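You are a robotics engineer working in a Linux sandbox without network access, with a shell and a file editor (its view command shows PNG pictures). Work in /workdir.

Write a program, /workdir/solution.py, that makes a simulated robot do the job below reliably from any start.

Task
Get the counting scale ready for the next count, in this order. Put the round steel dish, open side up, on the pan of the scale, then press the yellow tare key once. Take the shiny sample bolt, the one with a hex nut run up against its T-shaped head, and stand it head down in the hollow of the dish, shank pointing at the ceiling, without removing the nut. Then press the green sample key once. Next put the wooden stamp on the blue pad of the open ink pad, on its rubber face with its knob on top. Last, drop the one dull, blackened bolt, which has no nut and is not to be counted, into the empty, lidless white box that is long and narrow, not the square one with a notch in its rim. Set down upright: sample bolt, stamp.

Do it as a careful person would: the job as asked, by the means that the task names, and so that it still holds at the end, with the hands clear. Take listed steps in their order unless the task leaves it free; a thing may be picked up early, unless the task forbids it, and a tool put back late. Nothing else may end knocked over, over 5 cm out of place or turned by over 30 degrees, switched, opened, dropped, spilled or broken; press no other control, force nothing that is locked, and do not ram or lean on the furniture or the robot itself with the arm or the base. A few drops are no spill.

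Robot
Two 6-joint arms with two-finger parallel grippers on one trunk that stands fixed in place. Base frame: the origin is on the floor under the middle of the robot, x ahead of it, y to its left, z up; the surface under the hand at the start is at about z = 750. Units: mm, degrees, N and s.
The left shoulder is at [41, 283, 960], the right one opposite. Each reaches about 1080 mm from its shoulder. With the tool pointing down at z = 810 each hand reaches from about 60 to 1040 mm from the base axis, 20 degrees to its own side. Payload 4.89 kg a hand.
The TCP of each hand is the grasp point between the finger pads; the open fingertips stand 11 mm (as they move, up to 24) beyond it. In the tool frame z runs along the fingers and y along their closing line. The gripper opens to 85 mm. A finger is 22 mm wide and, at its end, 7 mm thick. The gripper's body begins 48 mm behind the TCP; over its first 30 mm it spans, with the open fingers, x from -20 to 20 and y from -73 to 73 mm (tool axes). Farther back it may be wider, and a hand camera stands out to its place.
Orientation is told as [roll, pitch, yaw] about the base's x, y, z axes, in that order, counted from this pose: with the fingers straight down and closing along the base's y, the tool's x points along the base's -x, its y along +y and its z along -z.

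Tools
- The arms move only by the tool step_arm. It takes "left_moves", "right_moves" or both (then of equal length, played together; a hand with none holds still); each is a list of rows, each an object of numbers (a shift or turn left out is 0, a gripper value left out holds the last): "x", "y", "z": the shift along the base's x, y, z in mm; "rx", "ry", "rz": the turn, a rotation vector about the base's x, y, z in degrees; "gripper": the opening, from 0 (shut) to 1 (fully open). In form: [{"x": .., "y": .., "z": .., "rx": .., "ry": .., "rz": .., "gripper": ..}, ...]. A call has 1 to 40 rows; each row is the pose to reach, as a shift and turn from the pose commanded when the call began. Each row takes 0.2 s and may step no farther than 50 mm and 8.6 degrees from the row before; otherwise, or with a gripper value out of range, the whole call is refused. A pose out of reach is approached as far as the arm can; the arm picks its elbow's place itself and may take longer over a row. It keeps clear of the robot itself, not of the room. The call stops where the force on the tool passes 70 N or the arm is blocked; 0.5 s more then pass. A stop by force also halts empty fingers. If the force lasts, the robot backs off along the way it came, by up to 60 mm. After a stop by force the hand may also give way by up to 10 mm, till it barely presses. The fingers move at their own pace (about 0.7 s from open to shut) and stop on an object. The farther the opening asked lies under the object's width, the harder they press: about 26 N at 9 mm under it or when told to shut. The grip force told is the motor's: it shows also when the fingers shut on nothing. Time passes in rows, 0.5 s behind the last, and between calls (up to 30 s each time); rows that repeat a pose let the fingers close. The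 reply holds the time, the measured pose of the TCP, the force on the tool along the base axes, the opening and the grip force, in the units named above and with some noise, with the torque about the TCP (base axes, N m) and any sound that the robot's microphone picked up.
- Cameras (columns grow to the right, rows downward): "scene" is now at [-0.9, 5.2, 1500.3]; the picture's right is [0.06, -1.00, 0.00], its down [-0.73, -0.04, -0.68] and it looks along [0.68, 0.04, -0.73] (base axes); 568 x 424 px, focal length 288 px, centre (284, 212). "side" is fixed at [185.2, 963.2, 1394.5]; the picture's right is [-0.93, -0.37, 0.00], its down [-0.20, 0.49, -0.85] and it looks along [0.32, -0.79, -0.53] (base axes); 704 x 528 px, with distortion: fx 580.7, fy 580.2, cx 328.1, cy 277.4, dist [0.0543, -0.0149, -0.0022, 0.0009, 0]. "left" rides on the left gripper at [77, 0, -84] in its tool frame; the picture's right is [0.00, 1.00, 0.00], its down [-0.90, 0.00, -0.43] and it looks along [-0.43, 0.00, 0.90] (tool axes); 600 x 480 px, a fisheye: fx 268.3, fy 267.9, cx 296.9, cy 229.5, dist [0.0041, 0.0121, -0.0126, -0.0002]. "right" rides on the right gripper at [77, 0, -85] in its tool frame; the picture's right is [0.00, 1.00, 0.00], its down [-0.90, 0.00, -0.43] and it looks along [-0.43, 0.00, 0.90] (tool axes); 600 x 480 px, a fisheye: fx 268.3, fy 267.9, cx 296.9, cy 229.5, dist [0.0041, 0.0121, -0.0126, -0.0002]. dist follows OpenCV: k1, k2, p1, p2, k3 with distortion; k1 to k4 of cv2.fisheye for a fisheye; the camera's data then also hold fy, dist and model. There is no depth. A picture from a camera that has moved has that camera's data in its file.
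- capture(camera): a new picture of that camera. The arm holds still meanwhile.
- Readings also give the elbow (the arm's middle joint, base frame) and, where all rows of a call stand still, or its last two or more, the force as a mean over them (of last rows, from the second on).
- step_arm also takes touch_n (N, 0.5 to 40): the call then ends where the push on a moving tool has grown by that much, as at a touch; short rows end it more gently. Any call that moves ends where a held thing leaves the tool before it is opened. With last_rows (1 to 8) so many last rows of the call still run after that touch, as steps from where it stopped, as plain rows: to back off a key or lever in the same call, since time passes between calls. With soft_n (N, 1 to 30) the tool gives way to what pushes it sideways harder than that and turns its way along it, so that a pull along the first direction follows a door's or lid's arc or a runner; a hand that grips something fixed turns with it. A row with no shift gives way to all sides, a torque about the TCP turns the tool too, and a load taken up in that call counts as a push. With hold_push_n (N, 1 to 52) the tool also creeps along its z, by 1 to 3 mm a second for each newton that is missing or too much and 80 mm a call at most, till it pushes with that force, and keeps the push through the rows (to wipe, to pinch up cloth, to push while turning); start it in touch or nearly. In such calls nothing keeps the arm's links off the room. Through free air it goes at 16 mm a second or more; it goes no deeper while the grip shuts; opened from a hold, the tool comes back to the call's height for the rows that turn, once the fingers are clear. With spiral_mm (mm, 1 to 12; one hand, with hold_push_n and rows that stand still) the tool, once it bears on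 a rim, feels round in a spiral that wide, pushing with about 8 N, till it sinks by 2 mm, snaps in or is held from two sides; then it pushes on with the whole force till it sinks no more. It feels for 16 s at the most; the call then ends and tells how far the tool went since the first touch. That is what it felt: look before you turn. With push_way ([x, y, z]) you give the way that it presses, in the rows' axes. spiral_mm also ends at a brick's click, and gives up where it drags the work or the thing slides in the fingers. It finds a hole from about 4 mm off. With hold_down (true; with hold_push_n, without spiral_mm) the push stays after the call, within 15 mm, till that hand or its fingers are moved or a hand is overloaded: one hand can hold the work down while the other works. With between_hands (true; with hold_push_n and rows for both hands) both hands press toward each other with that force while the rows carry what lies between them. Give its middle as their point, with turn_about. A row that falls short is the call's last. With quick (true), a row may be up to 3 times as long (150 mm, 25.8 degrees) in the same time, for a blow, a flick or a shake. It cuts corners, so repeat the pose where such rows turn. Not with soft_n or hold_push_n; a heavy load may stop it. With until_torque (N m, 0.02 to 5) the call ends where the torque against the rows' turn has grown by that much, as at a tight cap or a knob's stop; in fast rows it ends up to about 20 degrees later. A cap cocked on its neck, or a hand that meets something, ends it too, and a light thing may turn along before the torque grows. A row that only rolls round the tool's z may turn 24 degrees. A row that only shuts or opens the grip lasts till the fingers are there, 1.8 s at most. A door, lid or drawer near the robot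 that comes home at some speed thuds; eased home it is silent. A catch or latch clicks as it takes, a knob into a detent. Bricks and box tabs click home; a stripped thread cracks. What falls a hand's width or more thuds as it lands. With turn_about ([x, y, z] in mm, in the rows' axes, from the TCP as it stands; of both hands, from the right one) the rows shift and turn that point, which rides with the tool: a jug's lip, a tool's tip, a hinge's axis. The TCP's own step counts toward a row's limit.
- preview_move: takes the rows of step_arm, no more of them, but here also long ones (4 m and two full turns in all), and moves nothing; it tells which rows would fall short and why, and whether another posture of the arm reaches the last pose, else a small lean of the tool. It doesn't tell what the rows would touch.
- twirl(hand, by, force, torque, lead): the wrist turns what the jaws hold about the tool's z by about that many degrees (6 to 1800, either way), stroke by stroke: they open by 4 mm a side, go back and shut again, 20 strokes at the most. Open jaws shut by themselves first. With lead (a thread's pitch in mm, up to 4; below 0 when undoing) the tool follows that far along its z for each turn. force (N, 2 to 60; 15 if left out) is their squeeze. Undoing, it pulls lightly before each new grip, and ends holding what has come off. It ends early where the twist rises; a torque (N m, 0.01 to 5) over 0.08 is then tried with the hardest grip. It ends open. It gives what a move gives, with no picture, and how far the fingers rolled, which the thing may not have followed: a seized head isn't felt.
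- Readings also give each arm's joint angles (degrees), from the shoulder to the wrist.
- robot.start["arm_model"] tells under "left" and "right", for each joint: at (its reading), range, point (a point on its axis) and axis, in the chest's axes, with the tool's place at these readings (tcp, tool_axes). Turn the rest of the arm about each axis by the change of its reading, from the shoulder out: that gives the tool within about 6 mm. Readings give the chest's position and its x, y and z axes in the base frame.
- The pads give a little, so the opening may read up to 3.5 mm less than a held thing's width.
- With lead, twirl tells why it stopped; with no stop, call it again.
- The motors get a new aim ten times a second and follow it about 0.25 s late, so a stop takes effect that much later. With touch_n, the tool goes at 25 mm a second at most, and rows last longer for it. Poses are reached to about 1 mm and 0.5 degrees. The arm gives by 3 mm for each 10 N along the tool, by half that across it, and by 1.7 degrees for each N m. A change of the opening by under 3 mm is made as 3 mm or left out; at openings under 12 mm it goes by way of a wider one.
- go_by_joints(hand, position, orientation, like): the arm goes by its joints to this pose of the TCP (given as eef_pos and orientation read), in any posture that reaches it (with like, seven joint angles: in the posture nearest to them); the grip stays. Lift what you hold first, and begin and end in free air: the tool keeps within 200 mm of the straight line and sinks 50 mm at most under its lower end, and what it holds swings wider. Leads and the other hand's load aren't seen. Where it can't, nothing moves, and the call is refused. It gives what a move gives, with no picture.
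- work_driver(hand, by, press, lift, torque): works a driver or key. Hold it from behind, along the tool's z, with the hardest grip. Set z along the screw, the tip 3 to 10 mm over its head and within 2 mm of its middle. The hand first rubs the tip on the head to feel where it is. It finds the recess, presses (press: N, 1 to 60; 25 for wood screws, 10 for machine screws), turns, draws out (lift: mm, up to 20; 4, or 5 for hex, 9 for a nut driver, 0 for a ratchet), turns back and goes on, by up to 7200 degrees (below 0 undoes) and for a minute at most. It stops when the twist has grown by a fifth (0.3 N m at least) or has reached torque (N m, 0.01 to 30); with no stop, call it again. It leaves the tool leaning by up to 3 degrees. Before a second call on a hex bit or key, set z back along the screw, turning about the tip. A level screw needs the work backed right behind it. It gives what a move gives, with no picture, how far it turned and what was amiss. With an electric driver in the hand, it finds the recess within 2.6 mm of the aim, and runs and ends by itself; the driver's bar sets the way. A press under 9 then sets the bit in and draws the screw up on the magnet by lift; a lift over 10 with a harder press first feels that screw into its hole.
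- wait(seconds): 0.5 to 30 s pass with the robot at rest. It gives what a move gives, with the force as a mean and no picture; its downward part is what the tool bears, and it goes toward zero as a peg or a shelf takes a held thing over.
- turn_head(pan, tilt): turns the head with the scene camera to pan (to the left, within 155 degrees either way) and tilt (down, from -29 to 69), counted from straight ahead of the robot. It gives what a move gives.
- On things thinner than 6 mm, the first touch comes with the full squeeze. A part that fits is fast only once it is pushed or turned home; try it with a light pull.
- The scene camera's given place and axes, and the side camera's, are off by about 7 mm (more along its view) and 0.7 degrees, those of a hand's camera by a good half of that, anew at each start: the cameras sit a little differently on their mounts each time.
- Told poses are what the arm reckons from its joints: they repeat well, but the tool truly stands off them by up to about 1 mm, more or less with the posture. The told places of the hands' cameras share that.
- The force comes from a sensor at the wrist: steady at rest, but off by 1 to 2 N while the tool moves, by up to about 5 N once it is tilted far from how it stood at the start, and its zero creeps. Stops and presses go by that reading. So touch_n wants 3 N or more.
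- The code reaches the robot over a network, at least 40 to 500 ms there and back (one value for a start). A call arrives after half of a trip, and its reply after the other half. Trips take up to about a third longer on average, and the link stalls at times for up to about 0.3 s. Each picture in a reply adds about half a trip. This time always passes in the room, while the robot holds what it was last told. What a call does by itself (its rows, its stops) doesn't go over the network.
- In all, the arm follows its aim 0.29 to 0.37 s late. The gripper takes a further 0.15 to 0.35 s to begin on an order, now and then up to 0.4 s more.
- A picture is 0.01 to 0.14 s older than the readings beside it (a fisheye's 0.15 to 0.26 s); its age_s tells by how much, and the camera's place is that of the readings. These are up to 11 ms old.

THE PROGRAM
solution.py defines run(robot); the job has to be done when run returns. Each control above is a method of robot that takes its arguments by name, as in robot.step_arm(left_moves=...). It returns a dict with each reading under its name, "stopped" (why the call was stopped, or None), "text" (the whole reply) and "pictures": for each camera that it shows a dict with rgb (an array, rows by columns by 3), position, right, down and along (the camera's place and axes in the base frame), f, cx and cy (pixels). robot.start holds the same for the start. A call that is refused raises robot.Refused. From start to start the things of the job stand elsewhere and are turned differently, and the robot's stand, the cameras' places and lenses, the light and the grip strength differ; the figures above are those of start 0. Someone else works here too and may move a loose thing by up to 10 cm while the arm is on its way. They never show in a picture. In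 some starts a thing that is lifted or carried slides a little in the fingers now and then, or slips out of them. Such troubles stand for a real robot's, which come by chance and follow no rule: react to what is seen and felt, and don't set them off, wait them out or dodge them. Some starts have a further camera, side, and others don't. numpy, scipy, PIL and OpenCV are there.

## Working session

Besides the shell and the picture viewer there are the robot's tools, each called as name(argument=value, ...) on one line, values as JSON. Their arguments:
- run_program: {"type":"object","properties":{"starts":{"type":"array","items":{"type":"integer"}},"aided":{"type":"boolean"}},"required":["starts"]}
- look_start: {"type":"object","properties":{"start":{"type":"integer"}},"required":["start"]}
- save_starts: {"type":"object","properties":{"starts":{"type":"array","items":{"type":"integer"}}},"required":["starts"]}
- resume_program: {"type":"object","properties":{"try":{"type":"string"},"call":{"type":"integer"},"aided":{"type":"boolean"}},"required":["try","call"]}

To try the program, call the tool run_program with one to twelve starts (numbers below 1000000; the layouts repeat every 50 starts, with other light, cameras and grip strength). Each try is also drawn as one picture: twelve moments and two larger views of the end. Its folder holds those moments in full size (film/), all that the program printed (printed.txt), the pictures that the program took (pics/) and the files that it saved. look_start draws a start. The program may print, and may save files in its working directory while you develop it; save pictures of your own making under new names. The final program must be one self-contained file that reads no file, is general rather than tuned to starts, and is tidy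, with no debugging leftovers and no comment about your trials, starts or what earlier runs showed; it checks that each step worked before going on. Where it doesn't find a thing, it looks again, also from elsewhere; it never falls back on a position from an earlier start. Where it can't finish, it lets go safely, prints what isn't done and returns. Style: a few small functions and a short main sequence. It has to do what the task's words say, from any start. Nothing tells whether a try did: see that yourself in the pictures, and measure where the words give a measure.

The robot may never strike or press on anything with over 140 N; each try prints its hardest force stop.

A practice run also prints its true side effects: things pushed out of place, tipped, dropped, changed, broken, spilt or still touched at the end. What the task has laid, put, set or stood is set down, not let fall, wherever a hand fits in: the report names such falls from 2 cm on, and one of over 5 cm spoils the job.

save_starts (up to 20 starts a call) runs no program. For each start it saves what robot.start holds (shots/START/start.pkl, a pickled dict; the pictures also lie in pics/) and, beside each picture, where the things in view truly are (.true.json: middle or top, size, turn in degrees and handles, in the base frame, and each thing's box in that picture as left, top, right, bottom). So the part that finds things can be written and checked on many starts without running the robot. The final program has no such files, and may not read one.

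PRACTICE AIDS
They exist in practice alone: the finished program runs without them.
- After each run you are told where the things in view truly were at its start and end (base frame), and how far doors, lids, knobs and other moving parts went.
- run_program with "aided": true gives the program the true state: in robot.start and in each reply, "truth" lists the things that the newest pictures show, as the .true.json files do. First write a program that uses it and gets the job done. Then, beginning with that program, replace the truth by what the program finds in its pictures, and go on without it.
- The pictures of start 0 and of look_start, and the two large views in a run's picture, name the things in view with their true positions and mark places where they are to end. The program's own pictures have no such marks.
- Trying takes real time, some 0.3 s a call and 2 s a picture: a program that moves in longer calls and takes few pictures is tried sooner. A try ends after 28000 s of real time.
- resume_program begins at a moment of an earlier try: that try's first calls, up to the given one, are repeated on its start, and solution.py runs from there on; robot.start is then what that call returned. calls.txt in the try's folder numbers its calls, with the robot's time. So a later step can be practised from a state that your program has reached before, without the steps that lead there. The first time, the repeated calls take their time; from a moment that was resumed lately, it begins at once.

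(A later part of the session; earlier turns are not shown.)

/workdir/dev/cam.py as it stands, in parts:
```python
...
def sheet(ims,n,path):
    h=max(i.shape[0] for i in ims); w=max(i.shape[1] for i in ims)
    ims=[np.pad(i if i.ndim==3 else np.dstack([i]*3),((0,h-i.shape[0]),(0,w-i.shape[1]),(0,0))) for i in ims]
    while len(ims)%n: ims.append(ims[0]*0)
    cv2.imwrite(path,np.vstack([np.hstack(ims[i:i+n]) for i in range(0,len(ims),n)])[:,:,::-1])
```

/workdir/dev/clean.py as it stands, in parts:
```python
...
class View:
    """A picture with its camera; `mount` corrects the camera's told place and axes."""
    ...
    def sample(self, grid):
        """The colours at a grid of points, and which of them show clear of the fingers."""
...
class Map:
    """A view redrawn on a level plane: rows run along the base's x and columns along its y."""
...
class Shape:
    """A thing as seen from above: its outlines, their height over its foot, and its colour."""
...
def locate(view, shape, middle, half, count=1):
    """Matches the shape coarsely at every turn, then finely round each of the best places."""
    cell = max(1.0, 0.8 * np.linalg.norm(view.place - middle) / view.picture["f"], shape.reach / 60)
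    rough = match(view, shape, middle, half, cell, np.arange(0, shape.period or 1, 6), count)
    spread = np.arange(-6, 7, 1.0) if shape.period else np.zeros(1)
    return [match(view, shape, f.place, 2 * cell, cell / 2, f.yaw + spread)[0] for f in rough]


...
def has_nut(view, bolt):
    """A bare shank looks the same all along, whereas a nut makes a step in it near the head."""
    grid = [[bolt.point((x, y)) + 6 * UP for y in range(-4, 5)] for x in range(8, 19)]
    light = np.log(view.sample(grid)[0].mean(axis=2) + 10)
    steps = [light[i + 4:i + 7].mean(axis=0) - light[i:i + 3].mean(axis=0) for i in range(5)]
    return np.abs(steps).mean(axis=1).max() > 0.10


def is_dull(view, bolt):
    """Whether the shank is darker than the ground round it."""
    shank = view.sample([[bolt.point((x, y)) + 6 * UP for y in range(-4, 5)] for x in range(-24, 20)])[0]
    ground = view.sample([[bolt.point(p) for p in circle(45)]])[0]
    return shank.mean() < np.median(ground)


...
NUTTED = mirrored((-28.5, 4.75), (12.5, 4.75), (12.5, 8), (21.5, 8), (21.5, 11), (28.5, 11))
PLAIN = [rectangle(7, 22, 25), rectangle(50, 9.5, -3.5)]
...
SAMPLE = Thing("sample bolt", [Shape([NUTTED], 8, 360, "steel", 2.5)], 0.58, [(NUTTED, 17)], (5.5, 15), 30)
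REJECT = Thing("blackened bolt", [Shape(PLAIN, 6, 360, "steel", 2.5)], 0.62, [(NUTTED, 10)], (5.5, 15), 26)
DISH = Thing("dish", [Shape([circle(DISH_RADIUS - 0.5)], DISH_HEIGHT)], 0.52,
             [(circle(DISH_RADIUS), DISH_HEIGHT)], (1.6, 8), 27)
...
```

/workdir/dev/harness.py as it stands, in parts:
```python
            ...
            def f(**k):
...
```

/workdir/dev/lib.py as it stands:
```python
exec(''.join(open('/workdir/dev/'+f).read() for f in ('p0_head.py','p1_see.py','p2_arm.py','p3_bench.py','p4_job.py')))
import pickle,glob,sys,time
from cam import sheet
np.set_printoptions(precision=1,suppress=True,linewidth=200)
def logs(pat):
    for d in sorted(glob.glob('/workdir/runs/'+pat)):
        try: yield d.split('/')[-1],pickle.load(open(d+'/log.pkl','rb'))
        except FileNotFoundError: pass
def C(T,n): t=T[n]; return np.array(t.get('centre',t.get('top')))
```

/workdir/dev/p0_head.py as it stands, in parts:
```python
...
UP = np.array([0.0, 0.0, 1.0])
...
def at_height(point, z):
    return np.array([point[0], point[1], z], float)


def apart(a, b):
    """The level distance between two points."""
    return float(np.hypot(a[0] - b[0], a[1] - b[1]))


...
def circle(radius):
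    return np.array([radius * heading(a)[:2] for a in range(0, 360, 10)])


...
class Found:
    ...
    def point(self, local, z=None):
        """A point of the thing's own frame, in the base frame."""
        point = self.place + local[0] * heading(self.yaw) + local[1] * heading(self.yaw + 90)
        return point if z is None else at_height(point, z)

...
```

run_program(starts=[179,180,181,182,183], aided=true)

```text
start 179: the program ran to its end; ended at 1374 s after 1215 calls; force stops 0; side effects: dish was dropped, not set down; steel parts dish was let fall 4 cm into its place; picture: runs/023_start179/film.png
truly, at the start (base frame, mm): steel parts dish middle [356.0, 48.0, 771.0], turned 129.0 degrees; scale pan top [435.0, -200.0, 812.0], turned -90.0 degrees; tare key middle [321.0, -224.0, 789.0], slid to -0.0 (shut 0.0, open 2.0); sample bolt middle [520.0, 52.0, 757.0], turned 90.0 degrees; dish top [356.0, 48.0, 764.0], turned 129.0 degrees; sample key middle [321.0, -250.0, 789.0], slid to -0.0 (shut 0.0, open 2.0); rubber stamp middle [426.0, 548.0, 789.0], turned -147.0 degrees; ink pad top [392.0, 433.0, 764.0], turned 166.0 degrees; blackened t-bolt middle [551.0, 249.0, 755.0], turned 154.0 degrees; oblong lidless box middle [987.0, 276.0, 800.0], turned -139.0 degrees; shipping carton near flap middle [742.0, -140.0, 1113.0], turned to -0.0 degrees (shut 0.0, open 150.0); scale pan middle [435.0, -200.0, 808.0], turned -90.0 degrees; counting scale middle [405.0, -200.0, 777.0], turned -90.0 degrees; shipping carton right flap middle [858.0, -274.0, 1119.0], turned to -0.0 degrees (shut 0.0, open 150.0); shipping carton left flap middle [915.0, -99.0, 1119.0], turned to -0.0 degrees (shut 0.0, open 150.0); hex nut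 middle [520.0, 69.0, 759.0], turned 90.0 degrees
truly, at the end (base frame, mm): steel parts dish middle [389.0, -31.0, 794.0], turned 134.0 degrees; scale pan top [435.0, -201.0, 812.0], turned -90.0 degrees; tare key middle [321.0, -224.0, 789.0], slid to -0.0 (shut 0.0, open 2.0); sample bolt middle [520.0, 52.0, 757.0], turned 90.0 degrees; dish top [389.0, -36.0, 788.0], turned 134.0 degrees; sample key middle [321.0, -251.0, 789.0], slid to -0.0 (shut 0.0, open 2.0); rubber stamp middle [426.0, 548.0, 789.0], turned -147.0 degrees; ink pad top [392.0, 433.0, 764.0], turned 166.0 degrees; blackened t-bolt middle [551.0, 249.0, 755.0], turned 154.0 degrees; oblong lidless box middle [987.0, 276.0, 800.0], turned -139.0 degrees; part-filled box left dust flap middle [426.0, -739.0, 865.0], turned to 120.0 degrees (shut 0.0, open 120.0); part-filled box lid middle [573.0, -813.0, 948.0], turned to 112.0 degrees (shut 0.0, open 112.0); reject bin middle [410.0, -590.0, 812.0], turned -90.0 degrees; bore gauge middle [350.0, -400.0, 778.0], turned -90.0 degrees; ink pad middle [383.0, 398.0, 758.0], turned 166.0 degrees; part-filled box right dust flap middle [434.0, -900.0, 866.0], turned to 115.0 degrees (shut 0.0, open 115.0)
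truly, parts that move: tare key slides from 0 (shut) to 2 (open) mm: -0 at the start, -0 to -0 on the way, -0 at the end; sample key slides from 0 (shut) to 2 (open) mm: -0 at the start, -0 to -0 on the way, -0 at the end; shipping carton near flap turns from 0 (shut) to 150 (open) degrees: -0 at the start, -0 to -0 on the way, -0 at the end; shipping carton right flap turns from 0 (shut) to 150 (open) degrees: -0 at the start, -0 to -0 on the way, -0 at the end; shipping carton left flap turns from 0 (shut) to 150 (open) degrees: -0 at the start, -0 to -0 on the way, -0 at the end; clear key slides from 0 (shut) to 2 (open) mm: -0 at the start, -0 to -0 on the way, -0 at the end; power key slides from 0 (shut) to 2 (open) mm: -0 at the start, -0 to -0 on the way, -0 at the end; part-filled box left dust flap turns from 0 (shut) to 120 (open) degrees: 120 at the start, 120 to 120 on the way, 120 at the end
Trouble: left the tool
Trouble: the dish is not properly between the fingers
Trouble: the dish is not properly between the fingers
Trouble: the dish is not properly between the fingers
Trouble: the left hand fell short of its goal
Trouble: the dish is not properly between the fingers
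Trouble: the dish is not properly between the fingers
Not done: putting the dish on the pan; pressing the tare key; standing the sample bolt in the dish; pressing the sample key; putting the stamp on the

start 180: the program ran to its end; ended at 1860 s after 1395 calls; force stops 0; side effects: none; picture: runs/023_start180/film.png
truly, at the start (base frame, mm): steel parts dish middle [406.0, 145.0, 771.0], turned -25.0 degrees; scale pan top [485.0, -200.0, 812.0], turned -90.0 degrees; tare key middle [371.0, -224.0, 789.0], slid to -0.0 (shut 0.0, open 2.0); sample bolt middle [570.0, 52.0, 757.0], turned 90.0 degrees; dish top [406.0, 145.0, 764.0], turned -25.0 degrees; sample key middle [371.0, -250.0, 789.0], slid to -0.0 (shut 0.0, open 2.0); rubber stamp middle [455.0, 508.0, 789.0], turned 162.0 degrees; ink pad top [445.0, 401.0, 764.0], turned 119.0 degrees; blackened t-bolt middle [604.0, 326.0, 755.0], turned 171.0 degrees; oblong lidless box middle [1037.0, 276.0, 800.0], turned -139.0 degrees; shipping carton near flap middle [792.0, -140.0, 1113.0], turned to -0.0 degrees (shut 0.0, open 150.0); scale pan middle [485.0, -200.0, 808.0], turned -90.0 degrees; counting scale middle [455.0, -200.0, 777.0], turned -90.0 degrees; hex nut middle [570.0, 69.0, 759.0], turned 90.0 degrees; ink pad middle [413.0, 384.0, 758.0], turned 119.0 degrees; shipping carton left flap middle [965.0, -99.0, 1119.0], turned to -0.0 degrees (shut 0.0, open 150.0)
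truly, at the end (base frame, mm): steel parts dish middle [486.0, -200.0, 833.0], turned -26.0 degrees; scale pan top [485.0, -200.0, 812.0], turned -90.0 degrees; tare key middle [371.0, -224.0, 789.0], slid to -0.0 (shut 0.0, open 2.0); sample bolt middle [487.0, -198.0, 854.0], turned -90.0 degrees; dish top [486.0, -200.0, 826.0], turned -26.0 degrees; sample key middle [371.0, -250.0, 789.0], slid to -0.0 (shut 0.0, open 2.0); rubber stamp middle [444.0, 405.0, 803.0], turned 119.0 degrees; ink pad top [445.0, 401.0, 764.0], turned 119.0 degrees; blackened t-bolt middle [685.0, 348.0, 755.0], turned -79.0 degrees; oblong lidless box middle [1037.0, 276.0, 800.0], turned -139.0 degrees; part-filled box left dust flap middle [476.0, -739.0, 865.0], turned to 120.0 degrees (shut 0.0, open 120.0); reject bin middle [460.0, -590.0, 812.0], turned -90.0 degrees; part-filled box lid middle [623.0, -813.0, 948.0], turned to 112.0 degrees (shut 0.0, open 112.0); bore gauge middle [400.0, -400.0, 778.0], turned -90.0 degrees; ink pad middle [413.0, 384.0, 758.0], turned 119.0 degrees; power key middle [371.0, -303.0, 789.0], slid to -0.0 (shut 0.0, open 2.0)
truly, parts that move: tare key slides from 0 (shut) to 2 (open) mm: -0 at the start, -0 to 2 on the way, -0 at the end; sample key slides from 0 (shut) to 2 (open) mm: -0 at the start, -0 to 1.4 on the way, -0 at the end; shipping carton near flap turns from 0 (shut) to 150 (open) degrees: -0 at the start, -0 to -0 on the way, -0 at the end; shipping carton left flap turns from 0 (shut) to 150 (open) degrees: -0 at the start, -0 to -0 on the way, -0 at the end; clear key slides from 0 (shut) to 2 (open) mm: -0 at the start, -0 to -0 on the way, -0 at the end; part-filled box left dust flap turns from 0 (shut) to 120 (open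) degrees: 120 at the start, 120 to 120 on the way, 120 at the end; part-filled box lid turns from 0 (shut) to 112 (open) degrees: 112 at the start, 112 to 112 on the way, 112 at the end; power key slides from 0 (shut) to 2 (open) mm: -0 at the start, -0 to -0 on the way, -0 at the end
Trouble: left the tool
Trouble: left the tool
Trouble: left the tool
Trouble: the hand has no room or no reach there
Trouble: the hand has no room or no reach there
Trouble: the hand has no room or no reach there
Trouble: the hand has no room or no reach there
Trouble: the hand has no room or no reach there
Trouble: the fingers met something at the blackened bolt
Not done: dropping the blackened bolt into the box

start 181: the program ran to its end; ended at 2559 s after 1874 calls; force stops 0; side effects: sample was dropped, not set down; picture: runs/023_start181/film.png
truly, at the start (base frame, mm): steel parts dish middle [365.0, -23.0, 771.0], turned -98.0 degrees; scale pan top [435.0, -250.0, 812.0], turned -90.0 degrees; tare key middle [321.0, -274.0, 789.0], slid to -0.0 (shut 0.0, open 2.0); sample bolt middle [520.0, 2.0, 757.0], turned 90.0 degrees; dish top [365.0, -23.0, 764.0], turned -98.0 degrees; sample key middle [321.0, -300.0, 789.0], slid to -0.0 (shut 0.0, open 2.0); rubber stamp middle [453.0, 381.0, 789.0], turned 116.0 degrees; ink pad top [341.0, 346.0, 764.0], turned -2.0 degrees; blackened t-bolt middle [374.0, 132.0, 755.0], turned 98.0 degrees; oblong lidless box middle [987.0, 226.0, 800.0], turned -139.0 degrees; shipping carton near flap middle [742.0, -190.0, 1113.0], turned to -0.0 degrees (shut 0.0, open 150.0); scale pan middle [435.0, -250.0, 808.0], turned -90.0 degrees; counting scale middle [405.0, -250.0, 777.0], turned -90.0 degrees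; shipping carton right flap middle [858.0, -324.0, 1119.0], turned to -0.0 degrees (shut 0.0, open 150.0); hex nut middle [520.0, 19.0, 759.0], turned 90.0 degrees; clear key middle [321.0, -327.0, 789.0], slid to -0.0 (shut 0.0, open 2.0)
truly, at the end (base frame, mm): steel parts dish middle [434.0, -249.0, 833.0], turned -103.0 degrees; scale pan top [435.0, -250.0, 812.0], turned -90.0 degrees; tare key middle [321.0, -274.0, 789.0], slid to -0.0 (shut 0.0, open 2.0); sample bolt middle [437.0, -274.0, 833.0], turned 89.0 degrees; dish top [434.0, -249.0, 826.0], turned -103.0 degrees; sample key middle [321.0, -300.0, 789.0], slid to -0.0 (shut 0.0, open 2.0); rubber stamp middle [453.0, 381.0, 789.0], turned 116.0 degrees; ink pad top [344.0, 349.0, 764.0], turned -1.0 degrees; blackened t-bolt middle [374.0, 132.0, 755.0], turned 98.0 degrees; oblong lidless box middle [987.0, 226.0, 800.0], turned -139.0 degrees; part-filled box left dust flap middle [426.0, -789.0, 865.0], turned to 120.0 degrees (shut 0.0, open 120.0); reject bin middle [410.0, -640.0, 812.0], turned -90.0 degrees; part-filled box lid middle [574.0, -862.0, 948.0], turned to 112.0 degrees (shut 0.0, open 112.0); bore gauge middle [350.0, -450.0, 778.0], turned -90.0 degrees; power key middle [321.0, -353.0, 789.0], slid to -0.0 (shut 0.0, open 2.0); hex nut middle [437.0, -257.0, 835.0], turned 89.0 degrees
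truly, parts that move: tare key slides from 0 (shut) to 2 (open) mm: -0 at the start, -0 to 1.7 on the way, -0 at the end; sample key slides from 0 (shut) to 2 (open) mm: -0 at the start, -0 to -0 on the way, -0 at the end; shipping carton near flap turns from 0 (shut) to 150 (open) degrees: -0 at the start, -0 to -0 on the way, -0 at the end; shipping carton right flap turns from 0 (shut) to 150 (open) degrees: -0 at the start, -0 to -0 on the way, -0 at the end; clear key slides from 0 (shut) to 2 (open) mm: -0 at the start, -0 to -0 on the way, -0 at the end; power key slides from 0 (shut) to 2 (open) mm: -0 at the start, -0 to -0 on the way, -0 at the end; part-filled box left dust flap turns from 0 (shut) to 120 (open) degrees: 120 at the start, 120 to 120 on the way, 120 at the end; part-filled box lid turns from 0 (shut) to 112 (open) degrees: 112 at the start, 112 to 112 on the way, 112 at the end
Trouble: left the tool
Trouble: left the tool
Trouble: the hand has no room or no reach there
Trouble: the sample bolt is not properly between the fingers
Trouble: the sample bolt is not properly between the fingers
Trouble: the sample bolt is not properly between the fingers
Trouble: the sample bolt is not properly between the fingers
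Trouble: the hand has no room or no reach there
Not done: standing the sample bolt in the dish; pressing the sample key; putting the stamp on the ink pad; dropping the blackened bolt into the box

start 182: the program ran to its end; ended at 836 s after 518 calls; force stops 0; side effects: none; picture: runs/023_start182/film.png
truly, at the start (base frame, mm): steel parts dish middle [376.0, 68.0, 771.0], turned 22.0 degrees; scale pan top [435.0, -250.0, 812.0], turned -90.0 degrees; tare key middle [321.0, -274.0, 789.0], slid to -0.0 (shut 0.0, open 2.0); sample bolt middle [520.0, 2.0, 757.0], turned 90.0 degrees; dish top [376.0, 68.0, 764.0], turned 22.0 degrees; sample key middle [321.0, -300.0, 789.0], slid to -0.0 (shut 0.0, open 2.0); rubber stamp middle [549.0, 543.0, 789.0], turned 154.0 degrees; ink pad top [467.0, 422.0, 764.0], turned 78.0 degrees; blackened t-bolt middle [502.0, 228.0, 755.0], turned -11.0 degrees; oblong lidless box middle [987.0, 226.0, 800.0], turned -139.0 degrees; shipping carton near flap middle [742.0, -190.0, 1113.0], turned to -0.0 degrees (shut 0.0, open 150.0); shipping carton right flap middle [858.0, -324.0, 1119.0], turned to -0.0 degrees (shut 0.0, open 150.0); shipping carton left flap middle [915.0, -149.0, 1119.0], turned to -0.0 degrees (shut 0.0, open 150.0); ink pad middle [431.0, 430.0, 758.0], turned 78.0 degrees; scale pan middle [435.0, -250.0, 808.0], turned -90.0 degrees; free end of the plastic sheet middle [754.0, 289.0, 752.0], its own corners [[609.0, 662.0, 750.0], [707.0, 82.0, 751.0], [981.0, 34.0, 750.0], [748.0, 642.0, 751.0]], 100% lying open
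truly, at the end (base frame, mm): steel parts dish middle [437.0, -250.0, 833.0], turned 26.0 degrees; scale pan top [436.0, -251.0, 812.0], turned -90.0 degrees; tare key middle [321.0, -275.0, 789.0], slid to -0.0 (shut 0.0, open 2.0); sample bolt middle [440.0, -250.0, 854.0], turned 91.0 degrees; dish top [437.0, -250.0, 826.0], turned 26.0 degrees; sample key middle [321.0, -301.0, 789.0], slid to -0.0 (shut 0.0, open 2.0); rubber stamp middle [466.0, 419.0, 803.0], turned -103.0 degrees; ink pad top [467.0, 422.0, 764.0], turned 78.0 degrees; blackened t-bolt middle [990.0, 219.0, 758.0], turned 169.0 degrees; oblong lidless box middle [987.0, 226.0, 800.0], turned -139.0 degrees; part-filled box left dust flap middle [426.0, -789.0, 865.0], turned to 120.0 degrees (shut 0.0, open 120.0); reject bin middle [410.0, -640.0, 812.0], turned -90.0 degrees; bore gauge middle [350.0, -450.0, 778.0], turned -90.0 degrees; part-filled box lid middle [573.0, -863.0, 948.0], turned to 112.0 degrees (shut 0.0, open 112.0); ink pad middle [431.0, 430.0, 758.0], turned 78.0 degrees; power key middle [321.0, -354.0, 789.0], slid to -0.0 (shut 0.0, open 2.0)
truly, parts that move: tare key slides from 0 (shut) to 2 (open) mm: -0 at the start, -0 to 1.5 on the way, -0 at the end; sample key slides from 0 (shut) to 2 (open) mm: -0 at the start, -0 to 2 on the way, -0 at the end; shipping carton near flap turns from 0 (shut) to 150 (open) degrees: -0 at the start, -0 to -0 on the way, -0 at the end; shipping carton right flap turns from 0 (shut) to 150 (open) degrees: -0 at the start, -0 to -0 on the way, -0 at the end; shipping carton left flap turns from 0 (shut) to 150 (open) degrees: -0 at the start, -0 to -0 on the way, -0 at the end; part-filled box left dust flap turns from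 0 (shut) to 120 (open) degrees: 120 at the start, 120 to 120 on the way, 120 at the end; part-filled box lid turns from 0 (shut) to 112 (open) degrees: 112 at the start, 112 to 112 on the way, 112 at the end; power key slides from 0 (shut) to 2 (open) mm: -0 at the start, -0 to -0 on the way, -0 at the end
Trouble: left the tool
Trouble: left the tool
Trouble: left the tool
All steps are done.

start 183: the program ran to its end; ended at 1527 s after 1208 calls; force stops 0; side effects: none; picture: runs/023_start183/film.png
truly, at the start (base frame, mm): steel parts dish middle [347.0, 56.0, 771.0], turned 99.0 degrees; scale pan top [435.0, -300.0, 812.0], turned -90.0 degrees; tare key middle [321.0, -324.0, 789.0], slid to -0.0 (shut 0.0, open 2.0); sample bolt middle [520.0, -48.0, 757.0], turned 90.0 degrees; dish top [347.0, 56.0, 764.0], turned 99.0 degrees; sample key middle [321.0, -350.0, 789.0], slid to -0.0 (shut 0.0, open 2.0); rubber stamp middle [433.0, 444.0, 789.0], turned 8.0 degrees; ink pad top [374.0, 292.0, 764.0], turned 36.0 degrees; blackened t-bolt middle [467.0, 90.0, 755.0], turned 121.0 degrees; oblong lidless box middle [987.0, 176.0, 800.0], turned -139.0 degrees; shipping carton near flap middle [742.0, -240.0, 1113.0], turned to -0.0 degrees (shut 0.0, open 150.0); shipping carton right flap middle [858.0, -374.0, 1119.0], turned to -0.0 degrees (shut 0.0, open 150.0); shipping carton left flap middle [915.0, -199.0, 1119.0], turned to -0.0 degrees (shut 0.0, open 150.0); free end of the plastic sheet middle [754.0, 239.0, 752.0], its own corners [[609.0, 612.0, 750.0], [707.0, 33.0, 751.0], [981.0, -16.0, 750.0], [748.0, 592.0, 751.0]], 100% lying open; t-bolt middle [773.0, 278.0, 755.0], turned 70.0 degrees; scale pan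 middle [435.0, -300.0, 808.0], turned -90.0 degrees
truly, at the end (base frame, mm): steel parts dish middle [438.0, -301.0, 833.0], turned 103.0 degrees; scale pan top [436.0, -301.0, 812.0], turned -90.0 degrees; tare key middle [321.0, -324.0, 789.0], slid to -0.0 (shut 0.0, open 2.0); sample bolt middle [439.0, -302.0, 854.0], turned -89.0 degrees; dish top [438.0, -301.0, 826.0], turned 103.0 degrees; sample key middle [321.0, -350.0, 789.0], slid to -0.0 (shut 0.0, open 2.0); rubber stamp middle [433.0, 444.0, 789.0], turned 8.0 degrees; ink pad top [374.0, 292.0, 764.0], turned 36.0 degrees; blackened t-bolt middle [467.0, 90.0, 755.0], turned 121.0 degrees; oblong lidless box middle [987.0, 176.0, 800.0], turned -139.0 degrees; hex nut middle [439.0, -302.0, 837.0], turned -89.0 degrees; scale pan middle [436.0, -301.0, 808.0], turned -90.0 degrees; clear key middle [321.0, -377.0, 789.0], slid to -0.0 (shut 0.0, open 2.0); power key middle [321.0, -403.0, 789.0], slid to -0.0 (shut 0.0, open 2.0); counting scale middle [405.0, -300.0, 777.0], turned -90.0 degrees; bore gauge middle [350.0, -500.0, 778.0], turned -90.0 degrees
truly, parts that move: tare key slides from 0 (shut) to 2 (open) mm: -0 at the start, -0 to 2 on the way, -0 at the end; sample key slides from 0 (shut) to 2 (open) mm: -0 at the start, -0 to -0 on the way, -0 at the end; shipping carton near flap turns from 0 (shut) to 150 (open) degrees: -0 at the start, -0 to -0 on the way, -0 at the end; shipping carton right flap turns from 0 (shut) to 150 (open) degrees: -0 at the start, -0 to -0 on the way, -0 at the end; shipping carton left flap turns from 0 (shut) to 150 (open) degrees: -0 at the start, -0 to -0 on the way, -0 at the end; part-filled box left dust flap turns from 0 (shut) to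 120 (open) degrees: 120 at the start, 120 to 120 on the way, 120 at the end; power key slides from 0 (shut) to 2 (open) mm: -0 at the start, -0 to -0 on the way, -0 at the end; clear key slides from 0 (shut) to 2 (open) mm: -0 at the start, -0 to -0 on the way, -0 at the end
Trouble: left the tool
Trouble: left the tool
Trouble: the sample bolt is not properly between the fingers
Trouble: the sample bolt is not properly between the fingers
Trouble: the sample bolt is not properly between the fingers
Trouble: the sample bolt is not properly between the fingers
Trouble: the sample bolt is not properly between the fingers
Trouble: the sample bolt is not properly between the fingers
Not done: standing the sample bolt in the dish; pressing the sample key; putting the stamp on the ink pad; dropping the blackened bolt into the box
```

```bash
cd /workdir/runs; for d in 023*; do echo $d; grep "===\|PRINT\|STOP\|SLID" $d/notes.txt | grep -v "Trouble: left the"| cut -c1-130 | head -14; done
```

```text
023_start179
  114 TRUE-SLID steel parts dish [ 1.2 45.6 51.3] at [389. -31. 794.] tilt 36 w 0.0
  114 === DROPPED dish 1 hand [388.2  16.6 880. ] -> [389. -31. 794.] 134.0 36 w 0.0
  224 PRINT Trouble: the dish is not properly between the fingers
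  429 PRINT Trouble: the dish is not properly between the fingers
  669 PRINT Trouble: the dish is not properly between the fingers
  894 PRINT Trouble: the left hand fell short of its goal
 1118 PRINT Trouble: the dish is not properly between the fingers
 1243 PRINT Trouble: the dish is not properly between the fingers
 1365 PRINT Not done: putting the dish on the pan; pressing the tare key; standing the sample bolt in the dish; pressing the sampl
023_start180
  120 TRUE-SLID steel parts dish [ 0.1 10.  24.8] at [ 478. -174.  833.] tilt 0 w 0.0
  120 === DROPPED dish 1 hand [ 479.7 -102.2  880.2] -> [ 478. -174.  833.] -26.0 0 w 0.0
  239 STOP None ['heard: thud'] [533.7, -57.5, 933.4] 30.3
  242 TRUE-SLID sample bolt [-37.1  -1.1  93.3] at [ 533. -106.  819.] tilt 95 w 0.0
  242 === DROPPED sample bolt 1 hand [533.7 -57.5 933.3] -> [ 533. -106.  819.] 89.0 95 w 0.0
  712 STOP None ['heard: thud'] [606.5, 313.8, 930.3] 26.3
  715 TRUE-SLID blackened t-bolt [-56.   40.6 163.2] at [685. 348. 755.] tilt 180 w 0.0
  715 === DROPPED blackened bolt 1 hand [606.5 313.8 930.2] -> [685. 348. 755.] -79.0 180 w 0.0
  886 PRINT Trouble: the hand has no room or no reach there
 1046 PRINT Trouble: the hand has no room or no reach there
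 1210 PRINT Trouble: the hand has no room or no reach there
 1367 PRINT Trouble: the hand has no room or no reach there
 1540 PRINT Trouble: the hand has no room or no reach there
 1850 PRINT Trouble: the fingers met something at the blackened bolt
023_start181
  114 TRUE-SLID steel parts dish [-0.9 -0.3  4. ] at [ 406. -167.  852.] tilt 3 w 2.9
  118 TRUE-SLID steel parts dish [-1.3  7.4 17.5] at [ 408. -166.  833.] tilt 0 w 0.0
  118 === DROPPED dish 1 hand [408.8 -92.3 879.1] -> [ 408. -166.  833.] -101.0 0 w 0.0
  243 TRUE-SLID sample bolt [31.3  1.5 46.2] at [ 437. -274.  833.] tilt 95 w 0.0
  243 === DROPPED sample bolt 2 hand [ 436.2 -226.   898.2] -> [ 437. -274.  833.] 89.0 95 w 0.0
  856 PRINT Trouble: the hand has no room or no reach there
 1092 STOP stopped in row 1 (left hand): the held thing left the tool; the commanded pose is now the measured one [] [287.8, 350.1
 1092 PRINT Trouble: the sample bolt is not properly between the fingers
 1502 PRINT Trouble: the sample bolt is not properly between the fingers
 1921 PRINT Trouble: the sample bolt is not properly between the fingers
 2328 PRINT Trouble: the sample bolt is not properly between the fingers
 2548 PRINT Trouble: the hand has no room or no reach there
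 2559 PRINT Not done: standing the sample bolt in the dish; pressing the sample key; putting the stamp on the ink pad; dropping th
023_start182
  155 TRUE-SLID steel parts dish [ 5.8 65.9 69. ] at [402. -49. 771.] tilt 0 w 0.0
  155 === DROPPED dish 1 hand [404.5 -14.7 879.9] -> [402. -49. 771.] 25.0 0 w 0.0
  292 STOP None ['heard: thud, thud'] [519.4, -16.9, 877.3] 30.4
  295 TRUE-SLID sample bolt [-102.2    1.3   53. ] at [519. -55. 757.] tilt 95 w 0.0
  295 === DROPPED sample bolt 0 hand [519.4 -16.9 877.3] -> [519. -55. 757.] 89.0 95 w 0.0
  581 STOP None ['heard: thud'] [650.8, 227.3, 937.1] 26.5
  584 TRUE-SLID blackened t-bolt [  6.4  40.4 176.1] at [726. 263. 755.] tilt 1 w 0.0
  584 === DROPPED blackened bolt 2 hand [650.8 227.3 937.1] -> [726. 263. 755.] -125.0 1 w 0.0
  827 PRINT All steps are done.
023_start183
  113 TRUE-SLID steel parts dish [0.7 0.1 4.9] at [ 438. -302.  856.] tilt 2 w 2.9
  118 TRUE-SLID steel parts dish [-0.6  7.3 19.1] at [ 438. -301.  833.] tilt 0 w 0.0
  118 === DROPPED dish 2 hand [ 435.  -227.7  878.1] -> [ 438. -301.  833.] 103.0 0 w 0.0
  208 TRUE-SLID sample bolt [33.  -0.2 17.7] at [ 439. -302.  854.] tilt 0 w 0.0
  208 === DROPPED sample bolt 2 hand [ 438.9 -280.9  909.3] -> [ 439. -302.  854.] -89.0 0 w 0.0
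  444 PRINT Trouble: the sample bolt is not properly between the fingers
  668 PRINT Trouble: the sample bolt is not properly between the fingers
  882 PRINT Trouble: the sample bolt is not properly between the fingers
 1097 PRINT Trouble: the sample bolt is not properly between the fingers
 1303 PRINT Trouble: the sample bolt is not properly between the fingers
 1515 PRINT Trouble: the sample bolt is not properly between the fingers
 1526 PRINT Not done: standing the sample bolt in the dish; pressing the sample key; putting the stamp on the ink pad; dropping th
```

```bash
cd /workdir/dev; python - <<'E'
from lib import *
for r,name,t0 in (('023_start179','steel parts dish',None),('023_start180','blackened t-bolt',None),('023_start181','sample bolt',None)):
    run,log=next(logs(r)); fin=C(log[-1][3],name); ids=[]
    for i,(nm,p,m,T) in enumerate(log):
        if name in T and np.linalg.norm(C(T,name)-fin)<6 and apart(p['position'],fin)<110: ids.append((i,nm[:22],np.round(np.array(p['position'])-fin).astype(int).tolist()))
    print(r,fin,len(log),ids[:7])
E
grep -v "PREVIEW" ../runs/023_start180/notes.txt | awk '$1>=715' | cut -c1-130 | head -12;  grep -v "PREVIEW" ../runs/023_start181/notes.txt | awk '$1>=243' | cut -c1-130 | head -10; grep -v "PREVIEW" ../runs/023_start179/notes.txt | awk '$1>=114' | cut -c1-130 | head -10
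```

```text
023_start179 [389. -31. 794.] 211 [(6, 'look_down/lookouts/fin', [-1, -24, 320]), (7, 'look_down/find/new/dis', [-1, 13, 231]), (8, 'look_down/lookouts/fin', [41, 89, 341]), (9, 'look_down/find/new/dis', [-5, 0, 231]), (13, 'look_down/find/new/dis', [24, 22, 232]), (24, 'look_down/lookouts/fin', [-1, 6, 321]), (25, 'look_down/find/new/dis', [-1, 10, 232])]
023_start180 [685. 348. 755.] 233 [(77, 'look_down/lookouts/fin', [-73, -35, 360]), (80, 'look_down/find/new/dro', [-2, 1, 236]), (91, 'look_down/find/new/dro', [18, -84, 235]), (141, 'look_down/find/new/dro', [-15, -27, 236]), (209, 'look_down/find/new/dro', [-16, -26, 235]), (230, 'look_down/find/new/clo', [-17, -26, 234])]
023_start181 [ 437. -274.  833.] 345 [(18, 'look_down/lookouts/fin', [1, 19, 281]), (19, 'look_down/find/new/sta', [3, 1, 235]), (25, 'look_down/find/new/sta', [-79, 38, 221]), (30, 'look_down/lookouts/fin', [-5, 81, 301]), (37, 'look_down/find/new/sta', [63, 67, 159]), (43, 'look_down/find/new/sta', [33, 94, 221]), (44, 'look_down/find/new/sta', [33, 1, 235])]
  715 TRUE-SLID blackened t-bolt [-56.   40.6 163.2] at [685. 348. 755.] tilt 180 w 0.0
  715 === DROPPED blackened bolt 1 hand [606.5 313.8 930.2] -> [685. 348. 755.] -79.0 180 w 0.0
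  715 PRINT Trouble: left the tool
  740 find long white box err [-1.1 -0.8] a1 z750 s0.79 pic 76
  884 find blackened bolt err [-277.8   94.3] a112 z750 s0.51 pic 98
  886 PRINT Trouble: the hand has no room or no reach there
  910 find long white box err [-1.1 -0.8] a1 z750 s0.79 pic 100
 1043 find blackened bolt err [-256.3    8.1] a-163 z750 s0.57 pic 121
 1046 PRINT Trouble: the hand has no room or no reach there
 1070 find long white box err [-1.1 -0.8] a1 z750 s0.78 pic 123
 1206 find blackened bolt err [-277.5   94.8] a112 z750 s0.50 pic 144
 1210 PRINT Trouble: the hand has no room or no reach there
  243 TRUE-SLID sample bolt [31.3  1.5 46.2] at [ 437. -274.  833.] tilt 95 w 0.0
  243 === DROPPED sample bolt 2 hand [ 436.2 -226.   898.2] -> [ 437. -274.  833.] 89.0 95 w 0.0
  243 PRINT Trouble: left the tool
  450 find sample bolt err [-58.9 138.2] a95 z812 s0.48 pic 45
  463 find blackened bolt err [1.5 0.5] a-2 z750 s0.82 pic 47
  658 find sample bolt err [-87.8 121.3] a0 z812 s0.55 pic 76
  856 find sample bolt err [2.1 0.7] a-1 z826 s0.45 pic 105
  856 PRINT Trouble: the hand has no room or no reach there
 1060 find sample bolt err [-150.5  643. ] a-1 z750 s0.56 pic 133
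 1073 find blackened bolt err [1.4 0.5] a-2 z750 s0.80 pic 135
  114 TRUE-SLID steel parts dish [ 1.2 45.6 51.3] at [389. -31. 794.] tilt 36 w 0.0
  114 === DROPPED dish 1 hand [388.2  16.6 880. ] -> [389. -31. 794.] 134.0 36 w 0.0
  114 PRINT Trouble: left the tool
  211 find dish err [4.  8.6] a0 z750 s0.38 pic 22
  218 hover dish err [-1.1  5.7] a0 z750 s0.22 spin 0 pic 23
  223 feel left False [ 0.3 -0.   0.3] 
  224 PRINT Trouble: the dish is not properly between the fingers
  320 find dish err [0.5 8.3] a0 z750 s0.40 pic 40
  417 find dish err [-0.2  7.6] a0 z750 s0.39 pic 58
  423 hover dish err [-0.2  7.6] a0 z750 s0.39 spin 0 pic 58
```

```bash
cd /workdir/dev; python - <<'E'
from lib import *
ims=[]
for r,i in (('023_start179',9),('023_start180',80),('023_start181',19)):
    run,log=next(logs(r)); im=log[i][1]['rgb'][:330,80:520].copy(); im=cv2.resize(im,None,fx=1.25,fy=1.25,interpolation=cv2.INTER_CUBIC); ims.append(im)
row2=[]
for r,i,n,z in (('023_start179',9,'steel parts dish',792),('023_start180',80,'blackened t-bolt',756),('023_start181',19,'sample bolt',834)):
    run,log=next(logs(r)); nm,p,mm,T=log[i]; v=View(p,mm); m=Map(v,at_height(C(T,n),z),(41,55) if z!=792 else (82,110),0.2 if z!=792 else 0.4)
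    im=np.uint8(np.clip(m.rgb,0,255)); row2.append(cv2.resize(im,ims[0].shape[1::-1]))
    if z!=792:
        th=SAMPLE if 'sample' in n else REJECT; f=locate(v,th.shapes[0],at_height(C(T,n),z-th.shapes[0].height),6)[0]; print(n,f.score,f.yaw,has_nut(v,f),is_dull(v,f))
sheet(ims+row2,3,'m0.png')
E
```

```text
blackened t-bolt 0.44760242104530334 102.0 False True
sample bolt 0.4151172935962677 86.0 True True
```

View /workdir/dev/m0.png

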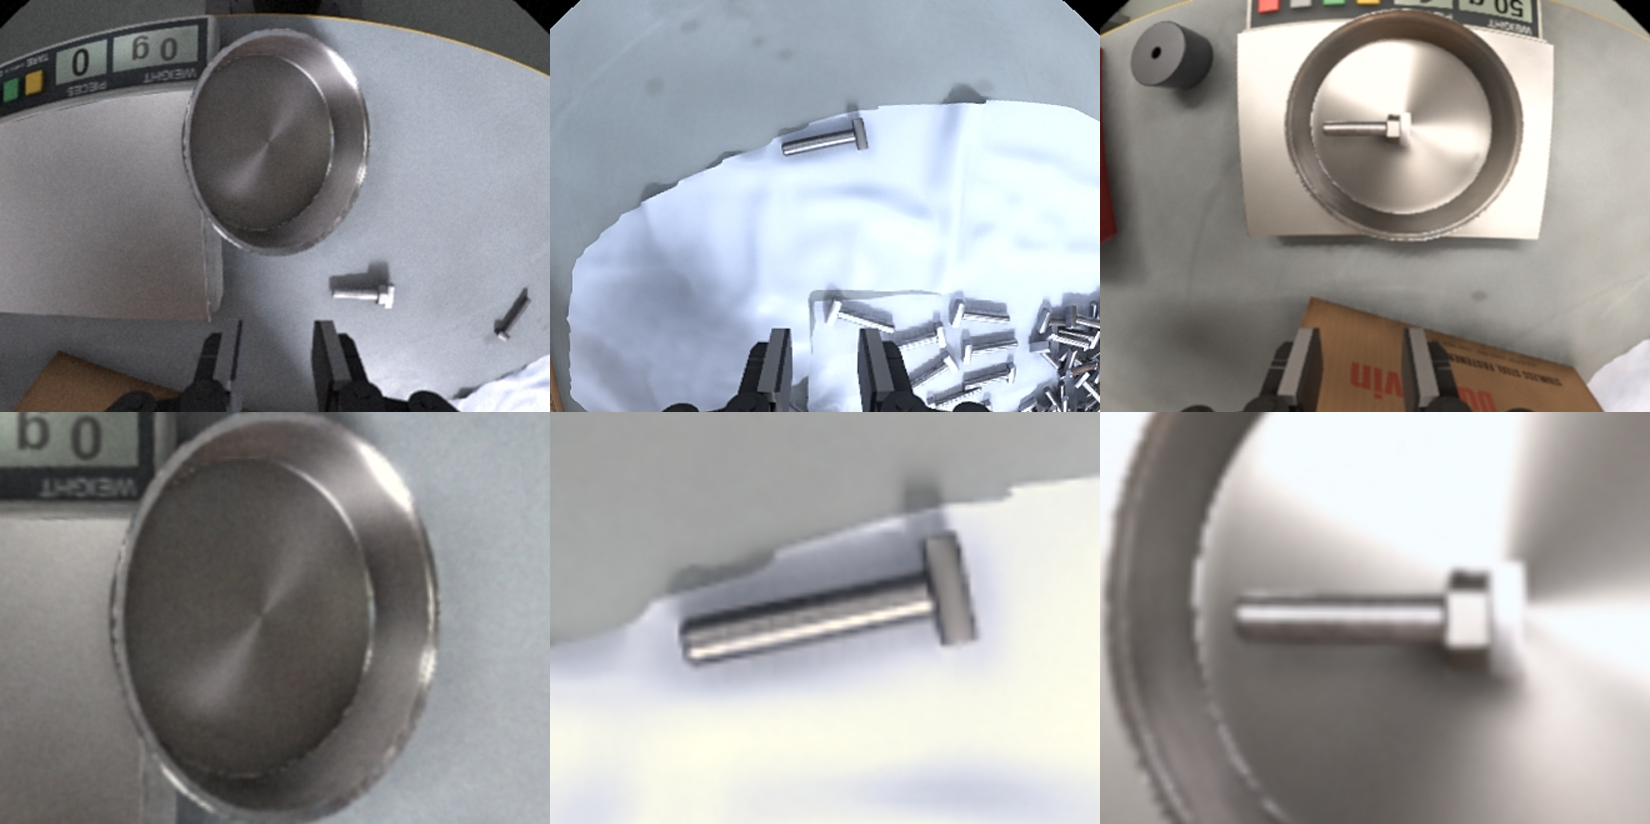

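```bash
cd /workdir/dev; cat > t1.py <<'E'
from lib import *
S=Shape([NUTTED],8,360,'',2.5); R=Shape(PLAIN,6,360,'',2.5)
def dull(view,bolt):
    shank = view.sample([[bolt.point((x, y)) + 6 * UP for y in range(-4, 5)] for x in range(-24, 20)])[0]
    ground = view.sample([[bolt.point(p) for p in circle(45)]])[0]
    return shank.mean()/np.median(ground)
print('sample on steel')
for r in ('023_start181','023_start183','023_start180'):
    run,log=next(logs(r)); tr=[];fa=[]
    for i,(nm,p,m,T) in enumerate(log[:110]):
        if 'look_down' not in nm or 'sample bolt' not in T: continue
        d=C(T,'steel parts dish'); c=C(T,'sample bolt'); v=View(p,m)
        if d[2]<830 or apart(v.place,d)>150: continue
        pan=C(T,'scale pan top')
        for z,h in ((826,(55,55)),(812,(82,121))):
            for f in locate(v,S,at_height(pan,z),h,4):
                if (z==826)!=(apart(f.place,d)<60): continue
                (tr if apart(f.place,c)<8 else fa).append((round(f.score,2),z,int(has_nut(v,f)),int(apart(v.place,f.place)),int(v.place[2]-z)))
    print(r,'true',tr[:8],'\n   false',sorted(fa)[::-1][:6])
print('dark on sheet')
for r in ('023_start180','023_start182'):
    run,log=next(logs(r)); tr=[];fa=[]
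    for i,(nm,p,m,T) in enumerate(log[:140]):
        if 'look_down' not in nm or 'blackened t-bolt' not in T: continue
        c=C(T,'blackened t-bolt'); v=View(p,m)
        if v.place[0]<600: continue
        for f in locate(v,R,at_height(v.place,750),120,6):
            if f.place[0]>640: (tr if apart(f.place,c)<8 else fa).append((round(f.score,2),round(float(dull(v,f)),2),int(has_nut(v,f)),int(apart(v.place,f.place))))
    print(r,'true',tr[:8],'\n   false',sorted(fa)[::-1][:10])
print('dish')
run,log=next(logs('023_start179'))
for i in (6,7,9,13,25):
    nm,p,m,T=log[i]; c=C(T,'steel parts dish'); v=View(p,m)
    o=[locate(v,s,at_height(c,750),40)[0] for s in (DISH.shapes[0],*[Shape([circle(75)*(1,k)],h,180) for k,h in ((.8,60),(.85,55),(.8,52),(.72,62))])]
    print(i,[(round(f.score,2),(f.place-c)[:2].round().tolist(),f.yaw) for f in o])
E
python t1.py
```

```text
sample on steel
023_start181 true [(0.5, 826, 1, 22, 284), (0.5, 826, 1, 6, 237), (0.27, 826, 1, 109, 161), (0.52, 826, 1, 158, 224), (0.53, 826, 1, 85, 223), (0.49, 826, 1, 87, 304), (0.65, 826, 1, 115, 304), (0.5, 826, 1, 55, 224)] 
   false [(0.59, 826, 1, 113, 161), (0.58, 826, 1, 114, 162), (0.55, 826, 0, 30, 238), (0.54, 826, 0, 28, 237), (0.51, 812, 0, 25, 318), (0.5, 812, 1, 227, 237)]
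023_start183 true [(0.37, 826, 1, 103, 224), (0.43, 826, 1, 105, 224), (0.43, 826, 1, 102, 224), (0.39, 826, 1, 102, 224)] 
   false [(0.52, 826, 1, 133, 161), (0.5, 812, 1, 54, 238), (0.5, 812, 0, 135, 238), (0.49, 812, 1, 169, 238), (0.49, 812, 1, 167, 238), (0.49, 812, 0, 167, 238)]
023_start180 true [(0.5, 812, 1, 45, 305), (0.58, 812, 1, 98, 244), (0.54, 812, 1, 104, 244), (0.58, 812, 1, 3, 243), (0.54, 812, 1, 5, 244), (0.55, 812, 1, 124, 244), (0.57, 812, 1, 105, 243), (0.67, 812, 1, 66, 324)] 
   false [(0.51, 826, 1, 139, 166), (0.51, 812, 1, 20, 324), (0.5, 812, 1, 227, 243), (0.48, 812, 1, 134, 244), (0.48, 812, 0, 87, 244), (0.48, 812, 0, 40, 243)]
dark on sheet
023_start180 true [(0.61, 0.67, 0, 76), (0.75, 0.62, 0, 2), (0.76, 0.57, 0, 90)] 
   false [(0.52, 0.65, 1, 167), (0.5, 1.22, 0, 76), (0.49, 1.22, 0, 76), (0.49, 1.22, 0, 74), (0.48, 1.46, 0, 74), (0.44, 1.34, 0, 72), (0.44, 0.75, 0, 57), (0.43, 1.33, 0, 71), (0.43, 1.3, 0, 72), (0.43, 0.83, 0, 109)]
023_start182 true [(0.69, 0.49, 0, 75), (0.78, 0.38, 0, 6), (0.81, 0.38, 0, 84), (0.72, 0.42, 0, 98)] 
   false [(0.77, 0.63, 0, 62), (0.73, 0.69, 0, 138), (0.66, 0.56, 1, 105), (0.64, 0.49, 1, 12), (0.58, 1.2, 0, 69), (0.58, 0.55, 0, 77), (0.51, 0.66, 1, 143), (0.5, 0.99, 0, 141), (0.49, 1.97, 0, 63), (0.49, 1.93, 0, 64)]
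dish
6 [(0.45, [0.0, 13.0], 0.0), (0.66, [-1.0, 2.0], -2.0), (0.55, [1.0, 4.0], 177.0), (0.69, [-3.0, 6.0], 1.0), (0.75, [-1.0, 7.0], 0.0)]
7 [(0.38, [4.0, 9.0], 0.0), (0.74, [2.0, 1.0], 6.0), (0.72, [0.0, 2.0], 1.0), (0.66, [-1.0, -1.0], 1.0), (0.52, [-3.0, -4.0], 2.0)]
9 [(0.35, [5.0, 13.0], 0.0), (0.73, [-2.0, 2.0], 3.0), (0.6, [0.0, 5.0], 0.0), (0.72, [1.0, 1.0], 7.0), (0.6, [2.0, -1.0], 3.0)]
13 [(0.37, [0.0, 7.0], 0.0), (0.65, [1.0, 0.0], 20.0), (0.63, [1.0, 0.0], 21.0), (0.55, [-2.0, -4.0], 11.0), (0.48, [-6.0, -7.0], 2.0)]
25 [(0.38, [4.0, 9.0], 0.0), (0.72, [2.0, 1.0], 5.0), (0.68, [-1.0, 3.0], 2.0), (0.71, [-1.0, -1.0], -2.0), (0.56, [-3.0, -4.0], 2.0)]
```

```bash
cd /workdir/dev; grep -v "PREVIEW" ../runs/023_start180/notes.txt | awk '$1>=1540' | cut -c1-170; grep -v "PREVIEW" ../runs/023_start182/notes.txt | awk '$1>=584' | cut -c1-150; grep "sample_stands" ../runs/023_start18[13]/notes.txt | head -4
```

```text
 1540 PRINT Trouble: the hand has no room or no reach there
 1567 find long white box err [-1.1 -0.8] a1 z750 s0.78 pic 192
 1704 find blackened bolt err [-258.    11.4] a-162 z750 s0.54 pic 212
 1836 find blackened bolt err [-257.7   12.1] a-162 z750 s0.58 pic 232
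 1846 hover blackened bolt err [-257.7   12.1] a-162 z750 s0.58 spin -61 pic 232
 1850 feel left True [-0.4 -0.3 24.6] 
 1850 PRINT Trouble: the fingers met something at the blackened bolt
 1860 PRINT Not done: dropping the blackened bolt into the box
 1860 cpu 301
  584 TRUE-SLID blackened t-bolt [  6.4  40.4 176.1] at [726. 263. 755.] tilt 1 w 0.0
  584 === DROPPED blackened bolt 2 hand [650.8 227.3 937.1] -> [726. 263. 755.] -125.0 1 w 0.0
  584 PRINT Trouble: left the tool
  612 find long white box err [-0.6 -1.6] a1 z750 s0.77 pic 47
  776 find blackened bolt err [ 1.1 -0.3] a0 z750 s0.57 pic 68
  786 hover blackened bolt err [2.6 2.2] a0 z750 s0.53 spin 55 pic 69
  794 feel left False [ 0.4 -0.3 -0.1] 
  796 took blackened bolt 10.1
  806 hover long white box err [-0.6 -1.6] a0 z750 s0.64 spin -3 pic 70
  812 feel left False [ 0.3 -0.2  0. ] 
  823 find long white box err [-0.6 -1.6] a1 z750 s0.77 pic 72
  827 reject_is_in_box [([6.0, -6.0], 0.71), ([90.0, -44.0], 0.34), ([-99.0, 68.0], 0.32), ([-18.0, -2.0], 0.35)]
  827 PRINT All steps are done.
  836 cpu 89
```

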